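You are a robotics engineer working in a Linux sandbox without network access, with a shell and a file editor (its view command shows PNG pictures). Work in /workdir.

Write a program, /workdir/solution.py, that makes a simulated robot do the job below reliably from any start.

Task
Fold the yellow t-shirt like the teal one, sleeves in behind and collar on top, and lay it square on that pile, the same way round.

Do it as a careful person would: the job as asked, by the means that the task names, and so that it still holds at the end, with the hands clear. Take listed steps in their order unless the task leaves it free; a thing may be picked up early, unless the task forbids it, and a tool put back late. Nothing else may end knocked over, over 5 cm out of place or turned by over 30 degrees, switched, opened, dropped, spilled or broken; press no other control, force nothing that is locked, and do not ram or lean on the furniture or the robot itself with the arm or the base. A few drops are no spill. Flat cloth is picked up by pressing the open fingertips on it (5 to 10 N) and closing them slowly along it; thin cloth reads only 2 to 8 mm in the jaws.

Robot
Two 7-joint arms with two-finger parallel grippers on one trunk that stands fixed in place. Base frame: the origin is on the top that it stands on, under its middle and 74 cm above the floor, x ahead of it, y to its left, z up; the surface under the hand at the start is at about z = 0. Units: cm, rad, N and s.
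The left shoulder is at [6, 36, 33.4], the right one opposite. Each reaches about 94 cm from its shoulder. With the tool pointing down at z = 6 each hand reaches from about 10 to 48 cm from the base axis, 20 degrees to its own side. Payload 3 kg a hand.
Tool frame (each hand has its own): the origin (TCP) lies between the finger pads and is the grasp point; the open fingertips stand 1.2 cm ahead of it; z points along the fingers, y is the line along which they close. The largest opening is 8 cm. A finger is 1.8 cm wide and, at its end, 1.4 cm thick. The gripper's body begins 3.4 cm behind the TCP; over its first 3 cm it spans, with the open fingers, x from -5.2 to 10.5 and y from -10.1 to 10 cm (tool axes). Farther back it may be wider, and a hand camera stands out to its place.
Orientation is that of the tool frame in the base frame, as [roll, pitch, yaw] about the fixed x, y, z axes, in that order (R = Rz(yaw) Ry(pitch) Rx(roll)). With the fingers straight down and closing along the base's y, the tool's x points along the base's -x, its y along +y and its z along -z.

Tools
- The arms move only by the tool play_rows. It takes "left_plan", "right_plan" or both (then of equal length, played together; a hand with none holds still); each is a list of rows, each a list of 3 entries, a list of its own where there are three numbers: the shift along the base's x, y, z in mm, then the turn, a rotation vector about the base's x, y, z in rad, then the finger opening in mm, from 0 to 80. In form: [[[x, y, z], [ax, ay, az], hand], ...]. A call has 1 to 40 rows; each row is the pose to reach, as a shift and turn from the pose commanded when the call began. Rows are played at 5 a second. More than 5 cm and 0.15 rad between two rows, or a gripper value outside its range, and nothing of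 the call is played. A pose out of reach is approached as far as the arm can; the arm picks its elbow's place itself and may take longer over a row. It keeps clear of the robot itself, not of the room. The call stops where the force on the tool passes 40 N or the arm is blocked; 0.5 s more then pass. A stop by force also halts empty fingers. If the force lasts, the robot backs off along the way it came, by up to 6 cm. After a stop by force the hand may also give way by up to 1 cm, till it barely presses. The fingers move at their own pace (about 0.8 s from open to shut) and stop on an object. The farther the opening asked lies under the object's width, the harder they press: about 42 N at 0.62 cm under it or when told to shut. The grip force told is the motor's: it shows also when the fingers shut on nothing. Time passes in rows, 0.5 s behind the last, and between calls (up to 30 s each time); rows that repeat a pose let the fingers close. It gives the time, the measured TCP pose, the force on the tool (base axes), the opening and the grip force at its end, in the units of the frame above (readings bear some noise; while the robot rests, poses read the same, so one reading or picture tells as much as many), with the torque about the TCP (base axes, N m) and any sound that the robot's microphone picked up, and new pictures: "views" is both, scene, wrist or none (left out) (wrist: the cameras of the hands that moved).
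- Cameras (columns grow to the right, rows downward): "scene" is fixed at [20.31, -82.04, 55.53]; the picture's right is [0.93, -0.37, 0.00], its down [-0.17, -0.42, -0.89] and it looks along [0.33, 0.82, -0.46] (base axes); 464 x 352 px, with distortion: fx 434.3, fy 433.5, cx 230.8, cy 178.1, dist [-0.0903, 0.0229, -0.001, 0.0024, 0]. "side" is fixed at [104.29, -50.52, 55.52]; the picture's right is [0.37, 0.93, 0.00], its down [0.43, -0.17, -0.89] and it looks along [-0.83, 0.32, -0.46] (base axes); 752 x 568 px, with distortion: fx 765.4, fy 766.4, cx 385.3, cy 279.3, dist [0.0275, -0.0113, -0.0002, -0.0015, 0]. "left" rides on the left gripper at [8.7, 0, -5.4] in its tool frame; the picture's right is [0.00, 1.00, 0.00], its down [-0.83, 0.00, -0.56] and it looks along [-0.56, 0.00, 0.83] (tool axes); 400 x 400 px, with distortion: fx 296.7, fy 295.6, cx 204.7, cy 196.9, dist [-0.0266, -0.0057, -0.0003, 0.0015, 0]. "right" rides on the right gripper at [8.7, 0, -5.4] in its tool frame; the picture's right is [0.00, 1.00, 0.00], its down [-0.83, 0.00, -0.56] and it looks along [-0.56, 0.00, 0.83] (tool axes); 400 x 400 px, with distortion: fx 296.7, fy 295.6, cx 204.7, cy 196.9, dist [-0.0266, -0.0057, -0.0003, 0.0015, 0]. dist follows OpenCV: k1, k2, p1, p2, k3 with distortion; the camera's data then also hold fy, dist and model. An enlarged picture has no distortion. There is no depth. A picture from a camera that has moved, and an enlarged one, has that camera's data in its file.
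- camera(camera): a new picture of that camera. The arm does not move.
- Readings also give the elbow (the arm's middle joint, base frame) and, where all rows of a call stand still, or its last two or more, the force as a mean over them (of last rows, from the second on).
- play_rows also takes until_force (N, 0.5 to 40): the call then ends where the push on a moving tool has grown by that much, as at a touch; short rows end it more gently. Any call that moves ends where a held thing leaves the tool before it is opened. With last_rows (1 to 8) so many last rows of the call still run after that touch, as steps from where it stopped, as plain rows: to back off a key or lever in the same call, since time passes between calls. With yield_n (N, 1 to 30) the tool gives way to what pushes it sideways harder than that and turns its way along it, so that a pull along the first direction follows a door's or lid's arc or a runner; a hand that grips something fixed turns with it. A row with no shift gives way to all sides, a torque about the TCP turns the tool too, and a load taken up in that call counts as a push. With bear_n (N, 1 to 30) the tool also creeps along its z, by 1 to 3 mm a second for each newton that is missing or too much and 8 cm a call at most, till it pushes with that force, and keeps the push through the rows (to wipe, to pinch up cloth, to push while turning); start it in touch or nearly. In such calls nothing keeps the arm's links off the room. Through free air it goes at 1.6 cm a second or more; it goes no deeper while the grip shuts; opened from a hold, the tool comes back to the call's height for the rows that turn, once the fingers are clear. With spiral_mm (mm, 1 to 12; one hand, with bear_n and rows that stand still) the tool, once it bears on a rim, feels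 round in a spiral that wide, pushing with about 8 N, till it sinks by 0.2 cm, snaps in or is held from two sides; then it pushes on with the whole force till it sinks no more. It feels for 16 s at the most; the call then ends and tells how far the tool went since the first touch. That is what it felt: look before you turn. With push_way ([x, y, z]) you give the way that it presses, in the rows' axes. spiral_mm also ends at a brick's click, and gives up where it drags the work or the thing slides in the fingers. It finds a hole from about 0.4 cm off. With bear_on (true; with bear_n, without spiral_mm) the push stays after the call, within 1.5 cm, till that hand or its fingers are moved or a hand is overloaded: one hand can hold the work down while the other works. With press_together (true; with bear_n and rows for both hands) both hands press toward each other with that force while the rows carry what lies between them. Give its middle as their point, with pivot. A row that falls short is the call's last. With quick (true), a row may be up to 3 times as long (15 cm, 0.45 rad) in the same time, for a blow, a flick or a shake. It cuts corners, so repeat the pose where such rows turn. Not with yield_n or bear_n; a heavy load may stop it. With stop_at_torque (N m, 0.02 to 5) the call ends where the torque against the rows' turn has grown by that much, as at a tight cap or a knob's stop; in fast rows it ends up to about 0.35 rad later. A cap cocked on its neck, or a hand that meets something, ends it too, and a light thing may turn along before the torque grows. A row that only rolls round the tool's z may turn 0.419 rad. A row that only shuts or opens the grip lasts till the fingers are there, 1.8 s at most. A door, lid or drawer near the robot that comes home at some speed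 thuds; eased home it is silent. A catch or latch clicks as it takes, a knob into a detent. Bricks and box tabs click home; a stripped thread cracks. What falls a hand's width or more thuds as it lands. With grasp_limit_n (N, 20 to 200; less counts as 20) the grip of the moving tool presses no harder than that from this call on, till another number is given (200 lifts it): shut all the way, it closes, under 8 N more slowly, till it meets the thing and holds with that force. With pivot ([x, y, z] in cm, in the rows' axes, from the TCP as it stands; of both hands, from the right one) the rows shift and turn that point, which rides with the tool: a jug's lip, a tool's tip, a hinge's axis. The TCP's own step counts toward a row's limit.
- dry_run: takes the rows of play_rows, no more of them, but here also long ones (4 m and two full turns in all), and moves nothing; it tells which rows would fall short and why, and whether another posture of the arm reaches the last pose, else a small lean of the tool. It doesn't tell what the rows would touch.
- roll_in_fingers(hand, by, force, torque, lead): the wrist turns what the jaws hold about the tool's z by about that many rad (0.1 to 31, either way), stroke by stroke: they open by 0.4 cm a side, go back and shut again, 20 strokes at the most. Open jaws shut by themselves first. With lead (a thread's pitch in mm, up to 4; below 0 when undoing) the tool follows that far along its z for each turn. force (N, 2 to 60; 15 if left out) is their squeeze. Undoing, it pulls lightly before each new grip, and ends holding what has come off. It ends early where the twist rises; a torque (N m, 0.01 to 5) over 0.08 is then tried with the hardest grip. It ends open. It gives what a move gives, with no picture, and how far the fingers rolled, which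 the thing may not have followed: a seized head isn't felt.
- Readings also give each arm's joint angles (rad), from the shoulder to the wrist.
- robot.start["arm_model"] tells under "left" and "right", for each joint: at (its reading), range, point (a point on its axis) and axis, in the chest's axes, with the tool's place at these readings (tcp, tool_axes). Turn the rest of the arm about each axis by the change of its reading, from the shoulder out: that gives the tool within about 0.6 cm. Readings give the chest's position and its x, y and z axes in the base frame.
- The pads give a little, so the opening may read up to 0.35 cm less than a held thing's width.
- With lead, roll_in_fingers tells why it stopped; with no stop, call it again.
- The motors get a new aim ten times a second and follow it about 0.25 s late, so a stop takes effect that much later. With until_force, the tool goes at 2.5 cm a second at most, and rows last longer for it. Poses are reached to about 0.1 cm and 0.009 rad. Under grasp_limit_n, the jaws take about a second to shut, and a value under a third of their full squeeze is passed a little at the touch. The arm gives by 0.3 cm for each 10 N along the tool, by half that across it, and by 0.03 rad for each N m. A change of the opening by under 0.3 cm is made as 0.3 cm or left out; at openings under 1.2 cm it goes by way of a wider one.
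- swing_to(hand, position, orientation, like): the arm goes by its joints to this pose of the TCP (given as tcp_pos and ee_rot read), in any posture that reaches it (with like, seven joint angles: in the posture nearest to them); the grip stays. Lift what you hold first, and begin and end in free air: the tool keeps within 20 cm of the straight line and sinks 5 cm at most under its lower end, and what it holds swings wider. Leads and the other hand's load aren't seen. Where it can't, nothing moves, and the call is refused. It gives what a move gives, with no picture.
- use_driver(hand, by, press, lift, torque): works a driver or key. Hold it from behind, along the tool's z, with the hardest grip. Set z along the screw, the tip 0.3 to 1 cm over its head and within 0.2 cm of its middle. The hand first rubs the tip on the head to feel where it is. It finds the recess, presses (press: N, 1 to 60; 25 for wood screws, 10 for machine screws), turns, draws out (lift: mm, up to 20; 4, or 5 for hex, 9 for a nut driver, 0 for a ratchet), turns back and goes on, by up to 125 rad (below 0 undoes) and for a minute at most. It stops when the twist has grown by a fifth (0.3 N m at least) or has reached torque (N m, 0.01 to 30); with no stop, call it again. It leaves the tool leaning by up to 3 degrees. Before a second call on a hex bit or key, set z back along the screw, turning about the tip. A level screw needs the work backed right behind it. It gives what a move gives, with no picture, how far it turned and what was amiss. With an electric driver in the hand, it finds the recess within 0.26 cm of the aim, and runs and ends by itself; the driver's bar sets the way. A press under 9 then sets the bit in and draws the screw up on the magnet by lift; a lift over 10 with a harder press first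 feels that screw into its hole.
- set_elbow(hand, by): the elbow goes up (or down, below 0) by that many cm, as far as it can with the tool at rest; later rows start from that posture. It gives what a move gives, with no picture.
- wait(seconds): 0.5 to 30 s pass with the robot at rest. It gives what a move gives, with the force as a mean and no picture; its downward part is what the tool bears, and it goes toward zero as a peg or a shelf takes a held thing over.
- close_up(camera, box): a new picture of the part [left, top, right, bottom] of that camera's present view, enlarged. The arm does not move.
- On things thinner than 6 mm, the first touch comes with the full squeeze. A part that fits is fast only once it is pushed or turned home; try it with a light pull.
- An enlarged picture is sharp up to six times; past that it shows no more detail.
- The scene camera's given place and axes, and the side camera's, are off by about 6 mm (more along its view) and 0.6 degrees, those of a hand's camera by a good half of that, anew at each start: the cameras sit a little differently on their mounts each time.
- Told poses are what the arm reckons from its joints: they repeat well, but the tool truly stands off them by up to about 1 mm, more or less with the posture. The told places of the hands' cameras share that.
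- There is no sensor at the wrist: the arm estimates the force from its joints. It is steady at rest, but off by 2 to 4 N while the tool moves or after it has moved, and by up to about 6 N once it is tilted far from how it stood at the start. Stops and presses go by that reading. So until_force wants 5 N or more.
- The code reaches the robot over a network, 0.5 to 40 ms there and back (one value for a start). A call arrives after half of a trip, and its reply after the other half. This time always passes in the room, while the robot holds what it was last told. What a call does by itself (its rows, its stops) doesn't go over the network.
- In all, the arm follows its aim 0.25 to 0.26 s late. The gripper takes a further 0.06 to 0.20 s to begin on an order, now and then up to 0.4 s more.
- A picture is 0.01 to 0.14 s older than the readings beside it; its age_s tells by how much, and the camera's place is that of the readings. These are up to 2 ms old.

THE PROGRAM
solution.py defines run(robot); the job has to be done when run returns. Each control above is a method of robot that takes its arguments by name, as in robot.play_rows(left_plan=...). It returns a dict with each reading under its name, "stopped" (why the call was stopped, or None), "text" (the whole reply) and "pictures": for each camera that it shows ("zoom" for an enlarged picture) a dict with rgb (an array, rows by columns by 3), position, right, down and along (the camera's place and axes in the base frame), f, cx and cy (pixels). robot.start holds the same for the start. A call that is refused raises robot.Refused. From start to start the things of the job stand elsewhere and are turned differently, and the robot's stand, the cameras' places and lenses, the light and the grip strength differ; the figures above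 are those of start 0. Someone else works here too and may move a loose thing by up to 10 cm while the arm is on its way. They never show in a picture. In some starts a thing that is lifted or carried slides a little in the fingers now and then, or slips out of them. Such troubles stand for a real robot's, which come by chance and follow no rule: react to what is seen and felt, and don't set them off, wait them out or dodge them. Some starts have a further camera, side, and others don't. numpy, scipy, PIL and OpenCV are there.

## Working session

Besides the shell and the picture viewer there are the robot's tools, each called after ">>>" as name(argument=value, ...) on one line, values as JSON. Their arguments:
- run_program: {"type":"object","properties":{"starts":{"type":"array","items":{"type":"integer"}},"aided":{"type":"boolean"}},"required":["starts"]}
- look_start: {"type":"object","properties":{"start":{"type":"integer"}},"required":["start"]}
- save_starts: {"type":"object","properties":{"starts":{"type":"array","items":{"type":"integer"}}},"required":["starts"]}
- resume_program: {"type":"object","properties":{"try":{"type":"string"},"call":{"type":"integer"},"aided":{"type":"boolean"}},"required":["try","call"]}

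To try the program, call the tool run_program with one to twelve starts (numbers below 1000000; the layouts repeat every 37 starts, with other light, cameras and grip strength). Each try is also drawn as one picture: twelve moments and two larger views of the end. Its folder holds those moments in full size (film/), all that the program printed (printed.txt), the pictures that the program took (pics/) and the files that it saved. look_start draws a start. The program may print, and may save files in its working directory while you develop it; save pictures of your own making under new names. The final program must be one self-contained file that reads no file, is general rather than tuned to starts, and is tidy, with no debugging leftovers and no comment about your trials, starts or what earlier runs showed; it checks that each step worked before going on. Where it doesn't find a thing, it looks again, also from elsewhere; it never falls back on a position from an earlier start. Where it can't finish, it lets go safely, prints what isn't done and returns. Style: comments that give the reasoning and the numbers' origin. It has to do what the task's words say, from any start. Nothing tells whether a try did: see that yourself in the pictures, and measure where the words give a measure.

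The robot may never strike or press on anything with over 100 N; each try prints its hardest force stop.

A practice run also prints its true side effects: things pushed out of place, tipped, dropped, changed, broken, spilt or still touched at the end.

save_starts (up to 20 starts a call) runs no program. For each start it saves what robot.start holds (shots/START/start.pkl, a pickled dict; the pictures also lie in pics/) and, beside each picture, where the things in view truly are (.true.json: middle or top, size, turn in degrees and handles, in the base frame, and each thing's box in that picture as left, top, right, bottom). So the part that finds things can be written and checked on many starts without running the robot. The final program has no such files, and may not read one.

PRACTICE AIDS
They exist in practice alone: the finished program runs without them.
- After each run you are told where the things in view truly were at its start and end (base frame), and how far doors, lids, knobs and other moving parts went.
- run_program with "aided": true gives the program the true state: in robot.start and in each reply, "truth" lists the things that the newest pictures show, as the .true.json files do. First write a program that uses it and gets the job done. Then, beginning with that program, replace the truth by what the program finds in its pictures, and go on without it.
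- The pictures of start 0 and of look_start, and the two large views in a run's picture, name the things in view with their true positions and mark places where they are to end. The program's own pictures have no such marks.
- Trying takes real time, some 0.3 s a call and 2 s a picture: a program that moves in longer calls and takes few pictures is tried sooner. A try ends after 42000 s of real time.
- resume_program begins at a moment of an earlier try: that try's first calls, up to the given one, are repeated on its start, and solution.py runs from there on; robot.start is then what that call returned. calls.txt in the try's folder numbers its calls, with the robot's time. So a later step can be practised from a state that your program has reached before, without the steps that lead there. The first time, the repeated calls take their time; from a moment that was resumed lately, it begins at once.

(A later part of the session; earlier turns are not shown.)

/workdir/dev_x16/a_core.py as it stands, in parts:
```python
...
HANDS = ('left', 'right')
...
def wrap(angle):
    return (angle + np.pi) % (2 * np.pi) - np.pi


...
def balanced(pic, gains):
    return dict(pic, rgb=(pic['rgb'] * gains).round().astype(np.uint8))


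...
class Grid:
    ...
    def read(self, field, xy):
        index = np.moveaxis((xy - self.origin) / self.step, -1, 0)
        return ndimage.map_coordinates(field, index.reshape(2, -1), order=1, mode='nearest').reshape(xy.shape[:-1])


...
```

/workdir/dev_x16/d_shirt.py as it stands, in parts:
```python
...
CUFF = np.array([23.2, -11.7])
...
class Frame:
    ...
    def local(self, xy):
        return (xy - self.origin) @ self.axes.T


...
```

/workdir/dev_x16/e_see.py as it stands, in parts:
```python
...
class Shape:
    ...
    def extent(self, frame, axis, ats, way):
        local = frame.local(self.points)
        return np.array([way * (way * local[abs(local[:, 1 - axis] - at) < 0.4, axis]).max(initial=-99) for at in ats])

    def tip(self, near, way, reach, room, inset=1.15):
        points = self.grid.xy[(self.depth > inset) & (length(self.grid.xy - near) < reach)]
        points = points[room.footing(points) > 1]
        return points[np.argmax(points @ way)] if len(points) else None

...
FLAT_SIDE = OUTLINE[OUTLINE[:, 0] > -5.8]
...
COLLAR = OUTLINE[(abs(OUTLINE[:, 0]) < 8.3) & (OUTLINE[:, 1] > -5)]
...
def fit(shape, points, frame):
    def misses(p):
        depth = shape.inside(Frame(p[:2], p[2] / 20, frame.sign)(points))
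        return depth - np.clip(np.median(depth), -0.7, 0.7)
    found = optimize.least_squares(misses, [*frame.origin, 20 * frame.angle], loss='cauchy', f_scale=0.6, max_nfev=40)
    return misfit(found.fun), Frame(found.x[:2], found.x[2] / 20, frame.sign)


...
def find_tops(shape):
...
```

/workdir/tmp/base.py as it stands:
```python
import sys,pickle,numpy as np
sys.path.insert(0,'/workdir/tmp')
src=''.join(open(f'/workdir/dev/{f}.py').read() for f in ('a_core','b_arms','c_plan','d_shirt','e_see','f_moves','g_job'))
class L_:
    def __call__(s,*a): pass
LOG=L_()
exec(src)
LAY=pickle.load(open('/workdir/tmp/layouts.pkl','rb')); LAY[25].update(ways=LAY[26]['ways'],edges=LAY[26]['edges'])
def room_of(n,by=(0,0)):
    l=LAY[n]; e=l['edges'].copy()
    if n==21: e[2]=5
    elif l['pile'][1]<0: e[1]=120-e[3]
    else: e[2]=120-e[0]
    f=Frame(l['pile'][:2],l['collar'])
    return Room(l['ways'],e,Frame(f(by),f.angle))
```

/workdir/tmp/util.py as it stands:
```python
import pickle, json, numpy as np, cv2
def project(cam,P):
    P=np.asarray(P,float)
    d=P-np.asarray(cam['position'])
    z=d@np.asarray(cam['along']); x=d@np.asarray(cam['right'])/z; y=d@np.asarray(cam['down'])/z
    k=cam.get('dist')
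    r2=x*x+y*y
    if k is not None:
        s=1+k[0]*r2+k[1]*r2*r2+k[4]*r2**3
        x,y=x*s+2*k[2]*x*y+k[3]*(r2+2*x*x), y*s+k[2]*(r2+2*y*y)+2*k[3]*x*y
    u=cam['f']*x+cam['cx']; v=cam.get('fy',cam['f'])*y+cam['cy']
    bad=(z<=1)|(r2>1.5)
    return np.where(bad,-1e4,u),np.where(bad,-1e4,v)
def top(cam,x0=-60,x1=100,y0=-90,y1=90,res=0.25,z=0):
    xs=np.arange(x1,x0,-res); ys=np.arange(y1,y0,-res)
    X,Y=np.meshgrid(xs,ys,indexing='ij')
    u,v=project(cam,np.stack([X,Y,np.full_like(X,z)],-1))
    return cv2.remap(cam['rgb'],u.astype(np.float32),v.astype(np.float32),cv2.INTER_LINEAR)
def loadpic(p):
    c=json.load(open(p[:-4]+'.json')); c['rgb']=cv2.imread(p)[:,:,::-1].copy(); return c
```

View /workdir/tmp/a.png

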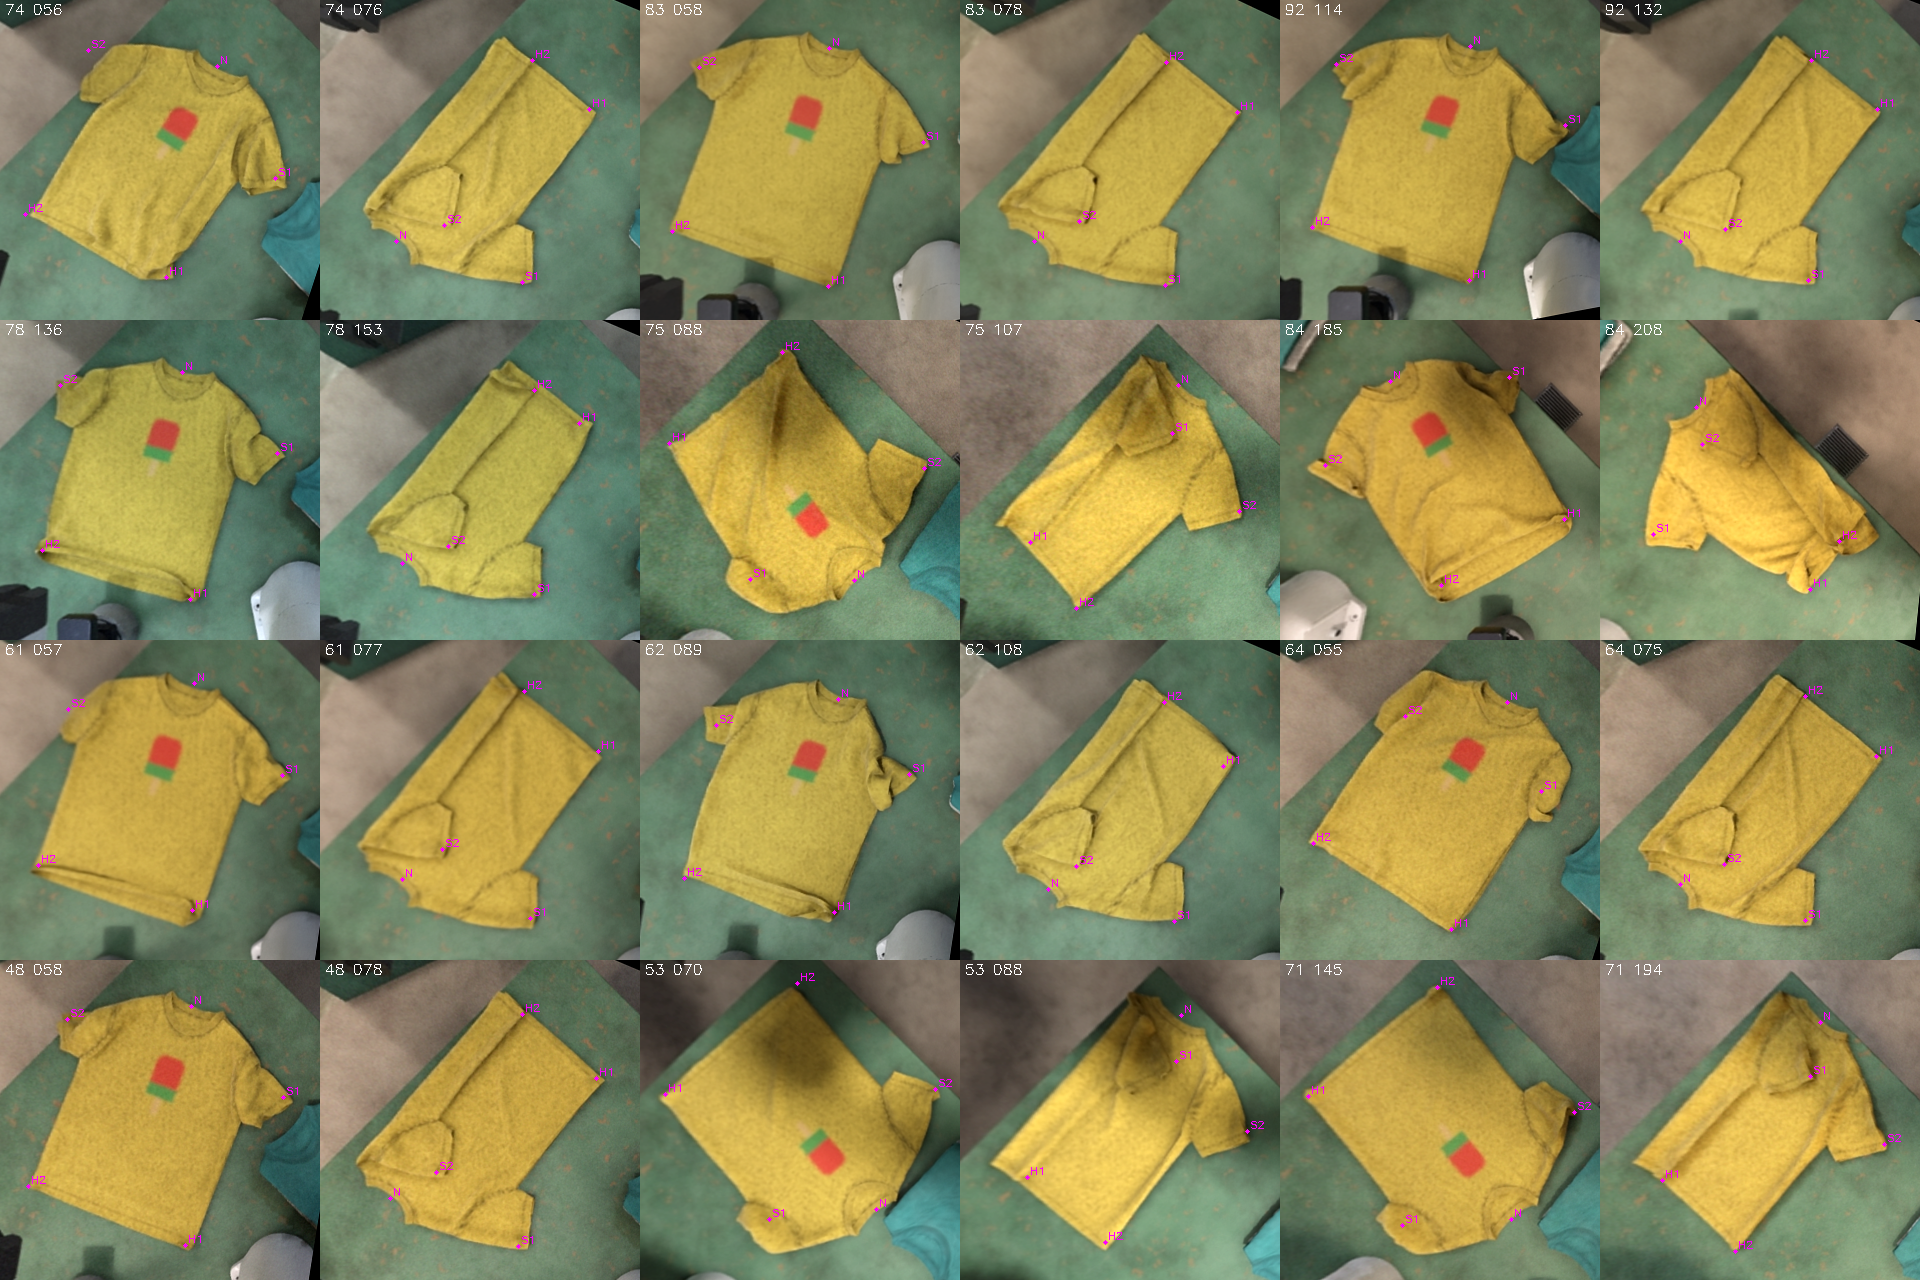

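```bash
cd /workdir; cat > tmp/looks.py <<'E'
import sys,re,ast,os,numpy as np,glob
sys.path.insert(0,'/workdir/tmp')
exec(open('/workdir/tmp/base.py').read())
import util
def looks(d,pat):
    d='/workdir/'+d
    L=open(d+'/log.txt').read().split('\n')
    g=[l for l in L if l.startswith('gains')][0]; gains=dict(zip(HANDS,[np.array(ast.literal_eval(x)) for x in re.findall(r'\[.*?\]',g)]))
    for i,l in enumerate(L):
        m=re.match(r'(.*) PICS (\d+)',l)
        if not m or not re.search(pat,m[1]): continue
        n=1 if re.search('PUSHED|landed|home|WATCH',m[1]) else 2
        pics=[balanced(util.loadpic(f),gains['left' if 'left' in f else 'right']) for j in range(n) for f in glob.glob(f'{d}/pics/{int(m[2])-j:03d}_*.png') if 'left' in f or 'right' in f]
        t=[x for x in [re.match(r'.* TRUTH (\[\[.*?\]\]) neck (\[.*?\]) open (\S+) top (\S+) corners (.*)',x) for x in L[i+1:i+4]] if x]
        truth=dict(own=np.array(ast.literal_eval(t[0][1])),neck=np.array(ast.literal_eval(t[0][2])),top=float(t[0][4]),corners=np.array(ast.literal_eval(t[0][5]))) if t else None
        yield m[1],m[2],pics,truth,L[i+1:i+12]
E
cat > tmp/t103.py <<'E'
exec(open('/workdir/tmp/looks.py').read())
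for d in sys.argv[1:]:
    for tag,num,pics,t,_ in looks(d,'LOOK side'):
        shape=Shape(pics,t['own'][:,:2].mean(0),0.5)
        tops=[top for f,top in find_tops(shape) if f<0.45]
        if not tops: continue
        flaw,frame=fit(shape,FLAT_SIDE,tops[0])
        cf,collar=fit(shape,COLLAR,frame)
        cuff=shape.tip(tops[0](CUFF),frame.axes[0]+0.25*frame.axes[1],3.5,type('R',(),dict(footing=lambda p:np.full(len(p),9)))  ,0.9)
        print(d[-7:],'flaw %.2f'%flaw,'top',frame.local(tops[0].origin).round(1),round(wrap(tops[0].angle-frame.angle),2),'collar %.2f'%cf,frame.local(collar.origin).round(1),round(wrap(collar.angle-frame.angle),2),'neck',frame.local(t['neck'][:2]).round(1),'own',frame.local(t['own'][:,:2]).round(1).tolist(),'cuff',frame.local(cuff).round(1), 'near',shape.extent(frame,0,[-15,-12,-9,-6],-1).round(1))
E
python tmp/t103.py runs/029_start{74,83,92,78,75,61,62,64,48,53,71}
```

```text
start74 flaw 0.42 top [1.6 0.5] -0.01 collar 0.15 [ 1.6 -1. ] -0.03 neck [ 1.8 -1.2] own [[0.6, -43.6], [14.6, -43.1], [25.2, -10.0], [7.0, -9.1]] cuff [ 24.5 -11. ] near [-7.  -7.1 -7.2 -7.2]
start83 flaw 0.43 top [0.9 0.2] -0.03 collar 0.15 [ 1.1 -0.5] -0.02 neck [ 1.1 -0.8] own [[-0.2, -42.6], [16.2, -43.4], [25.5, -9.7], [5.5, -9.1]] cuff [ 25.1 -10.9] near [-7.9 -7.9 -8.1 -8.2]
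start92 flaw 0.41 top [1.4 0.4] -0.02 collar 0.11 [ 1.3 -1. ] -0.03 neck [ 1.3 -1.5] own [[0.1, -43.3], [15.7, -43.6], [24.8, -10.3], [6.7, -8.4]] cuff [ 24.8 -11.1] near [-7.2 -7.4 -7.4 -7.8]
start78 flaw 0.43 top [0.8 0.2] -0.02 collar 0.13 [ 0.9 -1.1] -0.04 neck [ 0.7 -1.2] own [[2.4, -42.0], [12.9, -41.8], [24.4, -10.6], [5.9, -8.8]] cuff [ 24.1 -11.5] near [-7.2 -7.4 -7.8 -8.1]
start75 flaw 0.33 top [-0.3 -0.3] 0.05 collar 0.13 [-0.  -0.1] -0.0 neck [-0.1 -1.4] own [[16.1, -44.4], [1.2, -41.8], [5.6, -8.5], [24.8, -10.0]] cuff [ 24.1 -10.8] near [-8.1 -8.2 -8.4 -9. ]
start61 flaw 0.45 top [0.8 0.2] -0.04 collar 0.18 [0.8 0.6] -0.03 neck [ 0.9 -1.9] own [[-2.9, -43.8], [15.0, -43.5], [24.3, -11.0], [3.4, -11.0]] cuff [ 24.3 -10.7] near [-8.9 -8.9 -9.2 -9.3]
start62 flaw 0.28 top [-0.5 -0.4] -0.02 collar 0.11 [-0.1 -0.1] -0.04 neck [ 1.5 -0.9] own [[-1.4, -42.1], [14.7, -38.8], [24.2, -10.0], [3.2, -7.5]] cuff [ 23.3 -11.5] near [-9.  -9.1 -9.4 -9.8]
start64 flaw 0.33 top [1.  0.3] -0.01 collar 0.13 [ 1.1 -0.8] -0.04 neck [ 1.7 -1.6] own [[-2.6, -43.7], [14.8, -43.5], [24.2, -11.4], [5.7, -9.8]] cuff [ 24.3 -11.6] near [-8.2 -8.1 -7.9 -7.9]
start48 flaw 0.39 top [1.1 0.3] -0.02 collar 0.14 [ 1.2 -0.2] -0.02 neck [ 1.3 -1.2] own [[-2.9, -43.2], [15.4, -43.5], [25.3, -10.1], [4.5, -10.5]] cuff [ 25.  -11.2] near [-8.4 -8.1 -8.2 -8.3]
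start53 flaw 0.23 top [0.2 0. ] 0.02 collar 0.14 [0.2 0.1] 0.02 neck [ 0.8 -0.8] own [[15.7, -43.1], [-3.3, -42.5], [5.4, -8.2], [23.9, -10.4]] cuff [ 23.9 -11.2] near [-8.4 -8.3 -8.3 -8.1]
start71 flaw 0.19 top [0.3 0.1] 0.0 collar 0.15 [ 0.4 -0.4] 0.0 neck [ 1.2 -1.2] own [[16.8, -44.1], [-2.2, -42.9], [6.3, -10.0], [25.0, -10.6]] cuff [ 24.4 -11.2] near [-8.  -8.1 -8.2 -8.5]
```

```bash
cd /workdir; for p in 78:136 61:057 84:185 62:089; do s=${p%:*}; n=${p#*:}; ls runs/029_start$s/pics/*.png | awk -F/ -v n=$n '{k=substr($4,1,3)+0; if (k>=n-1 && k<=n+16) printf "%s ", $4}'; echo; done; grep -A12 -E 'END LAY hem' runs/029_start{78,61,83}/log.txt -h | grep -E '^m|HANG TRUTH|stretch' | sed -E 's/ e[0-9]+ q\[[^]]*\]//g; s/real=[0-9]+ //; s/, /,/g; s/F\[[^]]*\] //g' | cut -c1-170
```

```text
135_left.png 136_right.png 140_left.png 140_right.png 146_scene.png 152_left.png 
056_left.png 057_right.png 062_left.png 062_right.png 069_scene.png 
184_left.png 185_right.png 190_left.png 190_right.png 201_scene.png 
088_left.png 089_right.png 094_left.png 094_right.png 100_scene.png 
m47 t=151.4 rows=22 l:[66.8,-6.1,46.8,-1.9,0.2,-0.2] w0.25 r:[57.3,-33.1,46.6,1.2,-0.0,0.0] w0.29  
m48 t=152.7 rows=4 l:[67.2,-4.7,47.0,-1.9,0.2,-0.2] w0.25 r:[56.8,-34.5,47.0,1.2,-0.0,0.0] w0.29 {'until_force': 6} 
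stretch lacking 0.02
HANG TRUTH [[69.0,-3.6,45.5],[57.1,-34.8,45.6],[57.9,-33.8,12.6],[68.8,-6.2,12.3]] neck [63.1,-22.4,7.0] open 0.12 top 46.9 corners [[58.6,-35.4,13.0],[70.0,-5.8,14.7],[6
m49 t=156.9 rows=18 l:[17.9,12.5,2.7,-1.9,-0.1,0.3] w0.23 r:[7.3,-15.4,2.7,1.2,-0.0,-0.5] w0.27  
m50 t=158.0 rows=1 l:[17.9,12.6,2.7,-1.9,-0.1,0.3] w3.24 r:[7.2,-15.5,2.7,1.2,-0.0,-0.5] w3.17  
m51 t=160.6 rows=3 l:[19.4,9.4,14.2,-1.9,-0.1,0.3] w7.97 r:[7.5,-11.2,9.5,1.2,-0.0,-0.6] w7.99 ERR4.1  
m52 t=164.0 rows=swing l:[31.2,13.6,49.8,-1.5,-0.0,0.1] w7.97  
m53 t=166.7 rows=swing r:[31.3,-24.8,49.1,1.5,-0.0,-0.2] w7.99  
m77 t=233.4 rows=18 l:[66.8,-6.1,46.8,-1.9,0.2,-0.2] w0.38 r:[57.2,-33.2,46.6,1.2,-0.0,0.0] w0.36  
m78 t=234.5 rows=3 l:[67.2,-4.7,46.9,-1.9,0.3,-0.2] w0.38 r:[56.9,-34.4,47.0,1.2,0.0,0.0] w0.36 {'until_force': 6} 
stretch lacking 0.13
HANG TRUTH [[68.7,-3.3,45.6],[56.9,-34.7,46.7],[58.7,-34.2,12.1],[71.3,-5.0,13.9]] neck [63.4,-20.1,6.1] open 0.11 top 47.1 corners [[58.5,-36.2,13.9],[73.0,-4.0,14.4],[6
m79 t=238.6 rows=18 l:[17.8,12.5,2.8,-1.9,-0.1,0.3] w0.36 r:[7.2,-15.4,2.7,1.2,-0.0,-0.6] w0.34  
m80 t=239.8 rows=1 l:[17.9,12.5,2.8,-1.9,-0.1,0.3] w3.17 r:[7.2,-15.4,2.7,1.2,-0.0,-0.6] w3.15  
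m81 t=242.8 rows=3 l:[19.3,9.3,14.2,-1.9,-0.1,0.3] w7.99 r:[7.4,-11.1,9.5,1.2,-0.0,-0.6] w7.99 ERR4.0  
m82 t=245.5 rows=swing l:[31.2,13.7,49.8,-1.5,-0.0,0.1] w7.99  
m83 t=248.0 rows=swing r:[31.3,-24.8,49.1,1.5,-0.0,-0.2] w7.99  
m26 t=91.2 rows=18 l:[69.2,-4.2,46.7,-1.9,0.3,-0.2] w0.29 r:[59.4,-32.2,46.7,1.2,0.0,-0.0] w0.23  
m27 t=92.3 rows=3 l:[69.5,-3.4,47.0,-1.9,0.3,-0.2] w0.29 r:[59.0,-33.2,47.0,1.2,-0.0,0.0] w0.23 {'until_force': 6} 
stretch lacking 0.01
HANG TRUTH [[70.1,-3.0,45.9],[58.6,-34.6,46.4],[59.8,-35.0,11.8],[74.2,-3.0,14.0]] neck [64.2,-19.1,5.1] open 0.12 top 47.0 corners [[61.4,-35.3,12.4],[75.7,-3.4,13.5],[6
m28 t=96.4 rows=18 l:[24.0,12.8,2.6,-1.9,-0.3,0.0] w0.29 r:[13.3,-15.4,2.7,1.2,-0.2,-0.5] w0.23  
m29 t=97.5 rows=1 l:[24.1,12.8,2.6,-1.9,-0.3,0.0] w3.19 r:[13.4,-15.5,2.7,1.2,-0.2,-0.5] w3.25  
m30 t=100.4 rows=3 l:[27.2,12.7,14.2,-1.9,-0.3,0.0] w8.0 r:[15.5,-9.4,13.0,1.2,-0.2,-0.5] w8.0  
m31 t=102.3 rows=swing l:[35.0,13.7,49.8,-1.4,-0.0,0.1] w8.0  
m32 t=104.3 rows=swing r:[35.2,-24.8,49.1,1.4,-0.0,-0.2] w8.0  
m26 t=97.8 rows=18 l:[67.0,-5.5,46.8,-1.9,0.3,-0.2] w0.33 r:[57.0,-33.7,46.5,1.2,-0.0,0.0] w0.37  
m27 t=98.9 rows=2 l:[67.3,-4.8,46.9,-1.9,0.2,-0.2] w0.33 r:[56.8,-34.6,47.0,1.2,0.0,0.0] w0.37 {'until_force': 6} 
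stretch lacking 0.04
HANG TRUTH [[68.2,-3.5,46.0],[56.6,-35.5,46.0],[57.3,-38.3,11.7],[71.8,-2.8,13.5]] neck [62.3,-19.9,5.2] open 0.12 top 47.0 corners [[58.4,-38.9,12.7],[73.4,-3.6,13.3],[6
m28 t=103.3 rows=18 l:[17.8,12.6,2.7,-1.9,-0.1,0.3] w0.33 r:[7.2,-15.4,2.7,1.2,-0.0,-0.6] w0.37  
m29 t=108.9 rows=1 l:[17.8,12.5,2.7,-1.9,-0.1,0.3] w3.26 r:[7.2,-15.4,2.7,1.2,-0.0,-0.6] w3.18  
m30 t=112.8 rows=3 l:[19.4,9.3,14.1,-1.9,-0.1,0.3] w7.96 r:[7.4,-11.2,9.3,1.2,-0.0,-0.6] w7.96 ERR4.2  
m31 t=116.5 rows=swing l:[31.2,13.6,49.8,-1.5,-0.0,0.1] w7.96  
m32 t=119.1 rows=swing r:[31.2,-24.8,49.1,1.5,-0.0,-0.2] w7.96  
```

```bash
cd /workdir; ls; wc -l dev/*.py; cat build.sh; cat tmp/ed.py
```

```text
build.sh
dev
dev_x10
dev_x13
dev_x14
dev_x16
dev_x5
dev_x6
dev_x7
dev_x9
pics
runs
shots
solution.py
start0
tmp
   135 dev/a_core.py
    75 dev/air.py
   127 dev/b_arms.py
    46 dev/base0.py
   167 dev/c_plan.py
   283 dev/d_shirt.py
    26 dev/dry.py
   214 dev/e_see.py
   218 dev/f_moves.py
   368 dev/g_job.py
    28 dev/log.py
    66 dev/x10.py
    19 dev/x11.py
    32 dev/x12.py
    90 dev/x13.py
    53 dev/x14.py
    43 dev/x15.py
    39 dev/x16.py
    62 dev/x2.py
    27 dev/x3.py
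   209 dev/x4.py
   189 dev/x5.py
   334 dev/x6.py
    18 dev/x7.py
    40 dev/x7a.py
    43 dev/x8.py
    20 dev/x9.py
  2971 total
#!/bin/sh
cd /workdir; cat dev/a_core.py dev/log.py dev/b_arms.py dev/c_plan.py dev/d_shirt.py dev/e_see.py dev/f_moves.py dev/g_job.py > solution.py
for f in "$@"; do cat dev/$f.py >> solution.py; done
import sys
def rep(f,*pairs):
    p=f'/workdir/dev/{f}.py'; s=open(p).read()
    for a,b in zip(pairs[::2],pairs[1::2]):
        assert s.count(a)==1,(f,s.count(a),a[:80])
        s=s.replace(a,b)
    open(p,'w').write(s)
def between(f,a,b,new):
    p=f'/workdir/dev/{f}.py'; s=open(p).read()
    assert s.count(a)==1,(f,s.count(a),a[:80])
    i=s.index(a); j=s.index(b,i+1) if b else len(s)
    open(p,'w').write(s[:i]+new+s[j:])
```

```bash
cd /workdir; cat dev/a_core.py dev/log.py dev/b_arms.py
```

```text
import collections
import itertools
import re

import cv2
import numpy as np
from scipy import ndimage, optimize
from scipy.spatial.transform import Rotation

HANDS = ('left', 'right')
OTHER = {'left': 'right', 'right': 'left'}
SIDE = {'left': 1, 'right': -1}
BASE = {'left': np.array([6.0, 36.0]), 'right': np.array([6.0, -36.0])}
CAMERA_AT = np.array([8.7, 0.0, -5.4])
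CAMERA_SLANT = 0.594
TABLE_TINT = np.array([0.78, 1, 0.78])


def unit(angle):
    return np.stack([np.cos(angle), np.sin(angle)], -1)


def bearing(v):
    return np.arctan2(v[..., 1], v[..., 0])


def wrap(angle):
    return (angle + np.pi) % (2 * np.pi) - np.pi


def length(v):
    return np.linalg.norm(v, axis=-1)


def direction(v):
    return v / (length(v)[..., None] + 1e-9)


def project(pic, points):
    d = points - np.asarray(pic['position'])
    depth = d @ np.asarray(pic['along'])
    ahead = depth > 1
    depth = np.where(ahead, depth, 1)
    x, y = d @ np.asarray(pic['right']) / depth, d @ np.asarray(pic['down']) / depth
    r2 = x * x + y * y
    k1, k2, p1, p2, k3 = pic.get('dist', np.zeros(5))
    radial = 1 + r2 * (k1 + r2 * (k2 + r2 * k3))
    u = pic['f'] * (x * radial + 2 * p1 * x * y + p2 * (r2 + 2 * x * x)) + pic['cx']
    v = pic.get('fy', pic['f']) * (y * radial + p1 * (r2 + 2 * y * y) + 2 * p2 * x * y) + pic['cy']
    good = ahead & (r2 < 1.5)
    return np.where(good, u, -99).astype(np.float32), np.where(good, v, -99).astype(np.float32)


def hsv(rgb):
    return cv2.split(cv2.cvtColor(cv2.GaussianBlur(rgb, (0, 0), 0.8).astype(np.float32) / 255, cv2.COLOR_RGB2HSV))


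def is_yellow(rgb):
    h, s, v = hsv(rgb)
    return (h > 33) & (h < 66) & (s > 0.48) & (v > 0.08)


def is_teal(rgb):
    h, s, v = hsv(rgb)
    return (h > 164) & (h < 200) & (s > 0.33) & (v > 0.12)


def is_table(rgb):
    h, s, v = hsv(rgb)
    return (h > 62) & (h < 152) & (s > 0.1) & (s < 0.5) & (v > 0.1)


def balanced(pic, gains):
    return dict(pic, rgb=(pic['rgb'] * gains).round().astype(np.uint8))


def colour_gains(pic, table_points):
    u, v = project(pic, table_points)
    seen = (np.minimum(u, v) > 0) & (u < pic['rgb'].shape[1]) & (v < pic['rgb'].shape[0])
    samples, gains = pic['rgb'][v[seen].astype(int), u[seen].astype(int)], np.ones(3)
    for _ in range(2):
        if len(samples) > 40:
            gains = TABLE_TINT / np.median((samples + 1.0) / (samples[:, 1:2] + 1.0), axis=0)
            gains /= gains.max()
        samples = pic['rgb'][is_table(balanced(pic, gains)['rgb'])]
    return gains


class Grid:
    def __init__(self, centre, half, step):
        self.step = step
        self.origin = np.asarray(centre[:2], float) - half
        self.n = int(2 * half / step)
        self.xy = self.origin + step * np.moveaxis(np.indices((self.n, self.n)), 0, -1)

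    def sample(self, pic, image, z, outside=0):
        u, v = project(pic, np.dstack([self.xy, np.full((self.n, self.n), z)]))
        return cv2.remap(image.astype(np.float32), u, v, cv2.INTER_LINEAR, borderValue=outside)

    def read(self, field, xy):
        index = np.moveaxis((xy - self.origin) / self.step, -1, 0)
        return ndimage.map_coordinates(field, index.reshape(2, -1), order=1, mode='nearest').reshape(xy.shape[:-1])


def largest(mask):
    labels, count = ndimage.label(mask)
    if not count:
        return mask
    return labels == 1 + np.argmax(np.bincount(labels.ravel())[1:])


def find_table(pics):
    grid = Grid((25, 0), 95, 1.0)
    score = np.zeros((grid.n, grid.n))
    for pic in pics:
        rgb = pic['rgb']
        top = is_table(rgb) | is_yellow(rgb) | is_teal(rgb)
        h, s, v = hsv(rgb)
        vote = np.where(top, 1.0, np.where((s > 0.1) & (h < 45), -1.0, -0.3))
        score += grid.sample(pic, vote, 0.0)
    score = np.clip(score, -1, 1)
    seen = score != 0
    xy, score = grid.xy[seen], score[seen]
    best = (-np.inf,)
    for angle in np.radians(np.arange(0, 90)):
        ways = unit(angle + np.arange(4) * np.pi / 2)
        along = np.rint(xy @ ways.T).astype(int)
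        edges = np.full(4, 30)
        for k in list(range(4)) * 3:
            inside = (np.delete(along, k, 1) <= np.delete(edges, k)).all(1)
            gain = np.cumsum(np.bincount(along[inside, k].clip(0), score[inside]))
            edges[k] = np.argmax(gain)
        if gain.max() > best[0]:
            best = (gain.max(), ways, edges.astype(float))
    return best[1], best[2]


import os, time, json
class Log:
    def __init__(s): s.f=open('log.txt','a'); s.t0=time.time(); s.n=0
    def __call__(s,*a): print(*[np.round(x,2).tolist() if isinstance(x,(np.ndarray,float,np.floating)) else x for x in a],file=s.f,flush=True)
    def call(s,arms,last,count,opt):
        l=arms.reading; s.n+=1
        o=[f"m{s.n} t={l['time_s']:.1f} real={time.time()-s.t0:.0f} rows={count}"]
        for h,p in last.items():
            e=length(arms.now(h)[:3]-p[:3])
            o.append(f"{h[0]}:{np.round(arms.now(h)[:6],1).tolist()} F{l[h+'_force']} w{l[h+'_width']}"+(f' ERR{e:.1f}' if e>0.6 else '')+f" e{length(links(h,arms.now(h))[0][5]-l[h+'_elbow']):.0f} q{np.round(l.get(h+'_joint angles',[0]),1).tolist()}".replace(', ',','))
        s(*o,opt or '', l['stopped'] or '')
        for line in l['text'].split('\n'):
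            if line and not any(line.startswith(k) for k in ('time_s','left_','right_','chest','left joints','right joints','stopped','stops so far')): s('     |',line[:300])
    def truth(s,rep,tag=''):
        s(tag,'PICS',sorted(f[:3] for f in os.listdir('pics'))[-1] if os.path.isdir('pics') else '')
        for t in rep.get('truth',[]):
            if 'yellow' in t['name']: s(tag,'TRUTH',t['own_corners'],'neck',t['neck'],'open',t['lies_open'],'top',t['top_z'],'corners',t['corners'])
            elif 'teal' in t['name'] or 'white' in t['name']: s(tag,'TEAL' if 'teal' in t['name'] else 'TEALW',t['centre'],t.get('yaw'))
    def shot(s,arms,tag,*cameras):
        for c in cameras:
            try: rep=arms.robot.camera(camera=c)
            except arms.robot.Refused: pass
        s.truth(rep,tag)
LOG=Log()
START=int(os.getcwd().split('start')[-1].split('_')[0]) if 'start' in os.getcwd() else -1
OPEN_STARTS=range(37,74)


def pose(xy, z, yaw, lean=(0, 0), grip=0):
    return np.array([xy[0], xy[1], z, yaw, lean[0], lean[1], grip], float)


def changed(p, z=None, grip=None):
    p = np.array(p, float)
    p[2] = p[2] if z is None else z
    p[6] = p[6] if grip is None else grip
    return p


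def attitude(p):
    tip = np.stack([p[..., 5], -p[..., 4], 0 * p[..., 4]], -1)
    return Rotation.from_rotvec(tip) * Rotation.from_euler('z', p[..., 3]) * Rotation.from_euler('y', np.pi)


def shifted(p, by):
    return p + np.pad(by, (0, 7 - len(by)))


def backed(p, by, grip=None):
    return changed(shifted(p, attitude(p).apply([0, 0, -by])), grip=grip)


def middle_yaw(hand, xy):
    return bearing(xy[..., :2] - BASE[hand]) - SIDE[hand] * 0.785


def camera_pose(at, target, yaw=None):
    d = np.append(target, 0) - at
    yaw = bearing(d) if yaw is None else yaw
    p = pose(at, at[2], yaw, direction(d[:2]) * np.arctan2(length(d[:2]), -d[2]) - CAMERA_SLANT * unit(yaw), 80)
    return shifted(p, -attitude(p).apply(CAMERA_AT))


class Arms:
    def __init__(self, robot):
        self.robot = robot
        self.reading = robot.start
        self.grip = {h: 10 * min(self.width(h), 8.0) for h in HANDS}

    def width(self, hand):
        return self.reading[hand + '_width']

    def now(self, hand):
        place = np.array(self.reading[hand + '_tcp_pos'])
        turn = Rotation.from_euler('xyz', self.reading[hand + '_ee_rot'])
        z = turn.apply([0, 0, 1])
        lean = direction(z[:2]) * np.arctan2(length(z[:2]), -z[2])
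        x = (Rotation.from_rotvec([-lean[1], lean[0], 0]) * turn).apply([-1, 0, 0])
        middle = middle_yaw(hand, place)
        return pose(place, place[2], middle + wrap(bearing(x) - middle), lean, self.grip[hand])

    def steps(self, stops):
        at = {h: self.now(h) for h in HANDS if any(h in stop for stop in stops)}
        steps, ends = [], []
        for stop in stops:
            goal = {h: stop.get(h, at[h]) for h in at}
            count = max(max(5 * length(goal[h][:3] - at[h][:3]) / stop.get('speed', 23), length(goal[h][3:6] - at[h][3:6]) / 0.13) for h in at)
            for t in np.linspace(0, 1, 1 + max(1, int(np.ceil(count - 1e-6))))[1:]:
                steps.append({h: changed(at[h] + t * (goal[h] - at[h]), grip=goal[h][6]) for h in at})
            at = goal
            ends.append(len(steps) - 1)
        return steps, ends

    def plans(self, steps):
        plans = {}
        for hand in steps[0]:
            start, path = self.now(hand), np.array([step[hand] for step in steps])
            turns = (attitude(path) * attitude(start).inv()).as_rotvec()
            for before, turn in zip(turns, turns[1:]):
                other_way = turn - 2 * np.pi * direction(turn)
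                if length(other_way - before) < length(turn - before):
                    turn[:] = other_way
            plans[hand + '_plan'] = [[(10 * (p - start)[:3]).tolist(), turn.tolist(), float(p[6])] for p, turn in zip(path, turns)]
        return plans

    def move(self, *stops, views='none', **options):
        steps, misses = self.steps(stops)[0], 0
        while steps:
            turned = [max(length(step[h][3:6] - steps[0][h][3:6]) for h in step) for step in steps[:40]]
            count = int(np.argmax(np.append(turned, 9) > 2.5))
            self.reading = self.robot.play_rows(**self.plans(steps[:count]), views=views if count == len(steps) else 'none', **options)
            short = re.search(r'as far as the arm can: row (\d+)', self.reading['text'])
            done = int(short[1]) if short else count
            last, steps = steps[done - 1], steps[done:]
            self.grip.update({h: p[6] for h, p in last.items()})
            LOG.call(self, last, done, options)
            misses += bool(short)
            if self.reading['stopped'] or misses > 3 or short and max(length(self.now(h)[:3] - p[:3]) for h, p in last.items()) > 3:
                return False
            if short and steps:
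                steps = self.steps(steps)[0]
        return True

    def first_miss(self, stops):
        steps, ends = self.steps(stops)
        keep = np.union1d(ends, np.linspace(0, len(steps) - 1, 40 - len(stops)).round().astype(int))
        try:
            text = self.robot.dry_run(**self.plans([steps[i] for i in keep]))['text']
        except self.robot.Refused as why:
            LOG('   refused', why)
            return list(steps[0]), len(stops) - 1
        misses = sorted((int(row), hand) for hand, row in re.findall(r'(left|right) hand would fall short: row (\d+)', text))
        if not misses:
            return None
        row, hand = misses[0]
        LOG('   dry', hand, 'stop', int(np.searchsorted(ends, keep[row - 1])), 'of', len(stops), steps[keep[row - 1]][hand][:6].round(1), re.findall(r'\(row \d+: ([^;]*; [^;]*)', text)[:1])
        return [hand], int(np.searchsorted(ends, keep[row - 1]))

    def swing(self, hand, p):
        if length(p[:3] - self.now(hand)[:3]) < 0.5 and length(p[3:6] - self.now(hand)[3:6]) < 0.03:
            return True
        try:
            self.reading = self.robot.swing_to(hand=hand, position=p[:3].tolist(), orientation=attitude(p).as_euler('xyz').tolist(), like=posture(hand, p))
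        except self.robot.Refused as why:
            LOG('   swing refused', hand, p[:6].round(1), why)
            return False
        LOG.call(self, {hand: p}, 'swing', '')
        return not self.reading['stopped']

    def picture(self, camera):
        reply = self.robot.camera(camera=camera)
        LOG.last = reply
        return reply['pictures'][camera]
```

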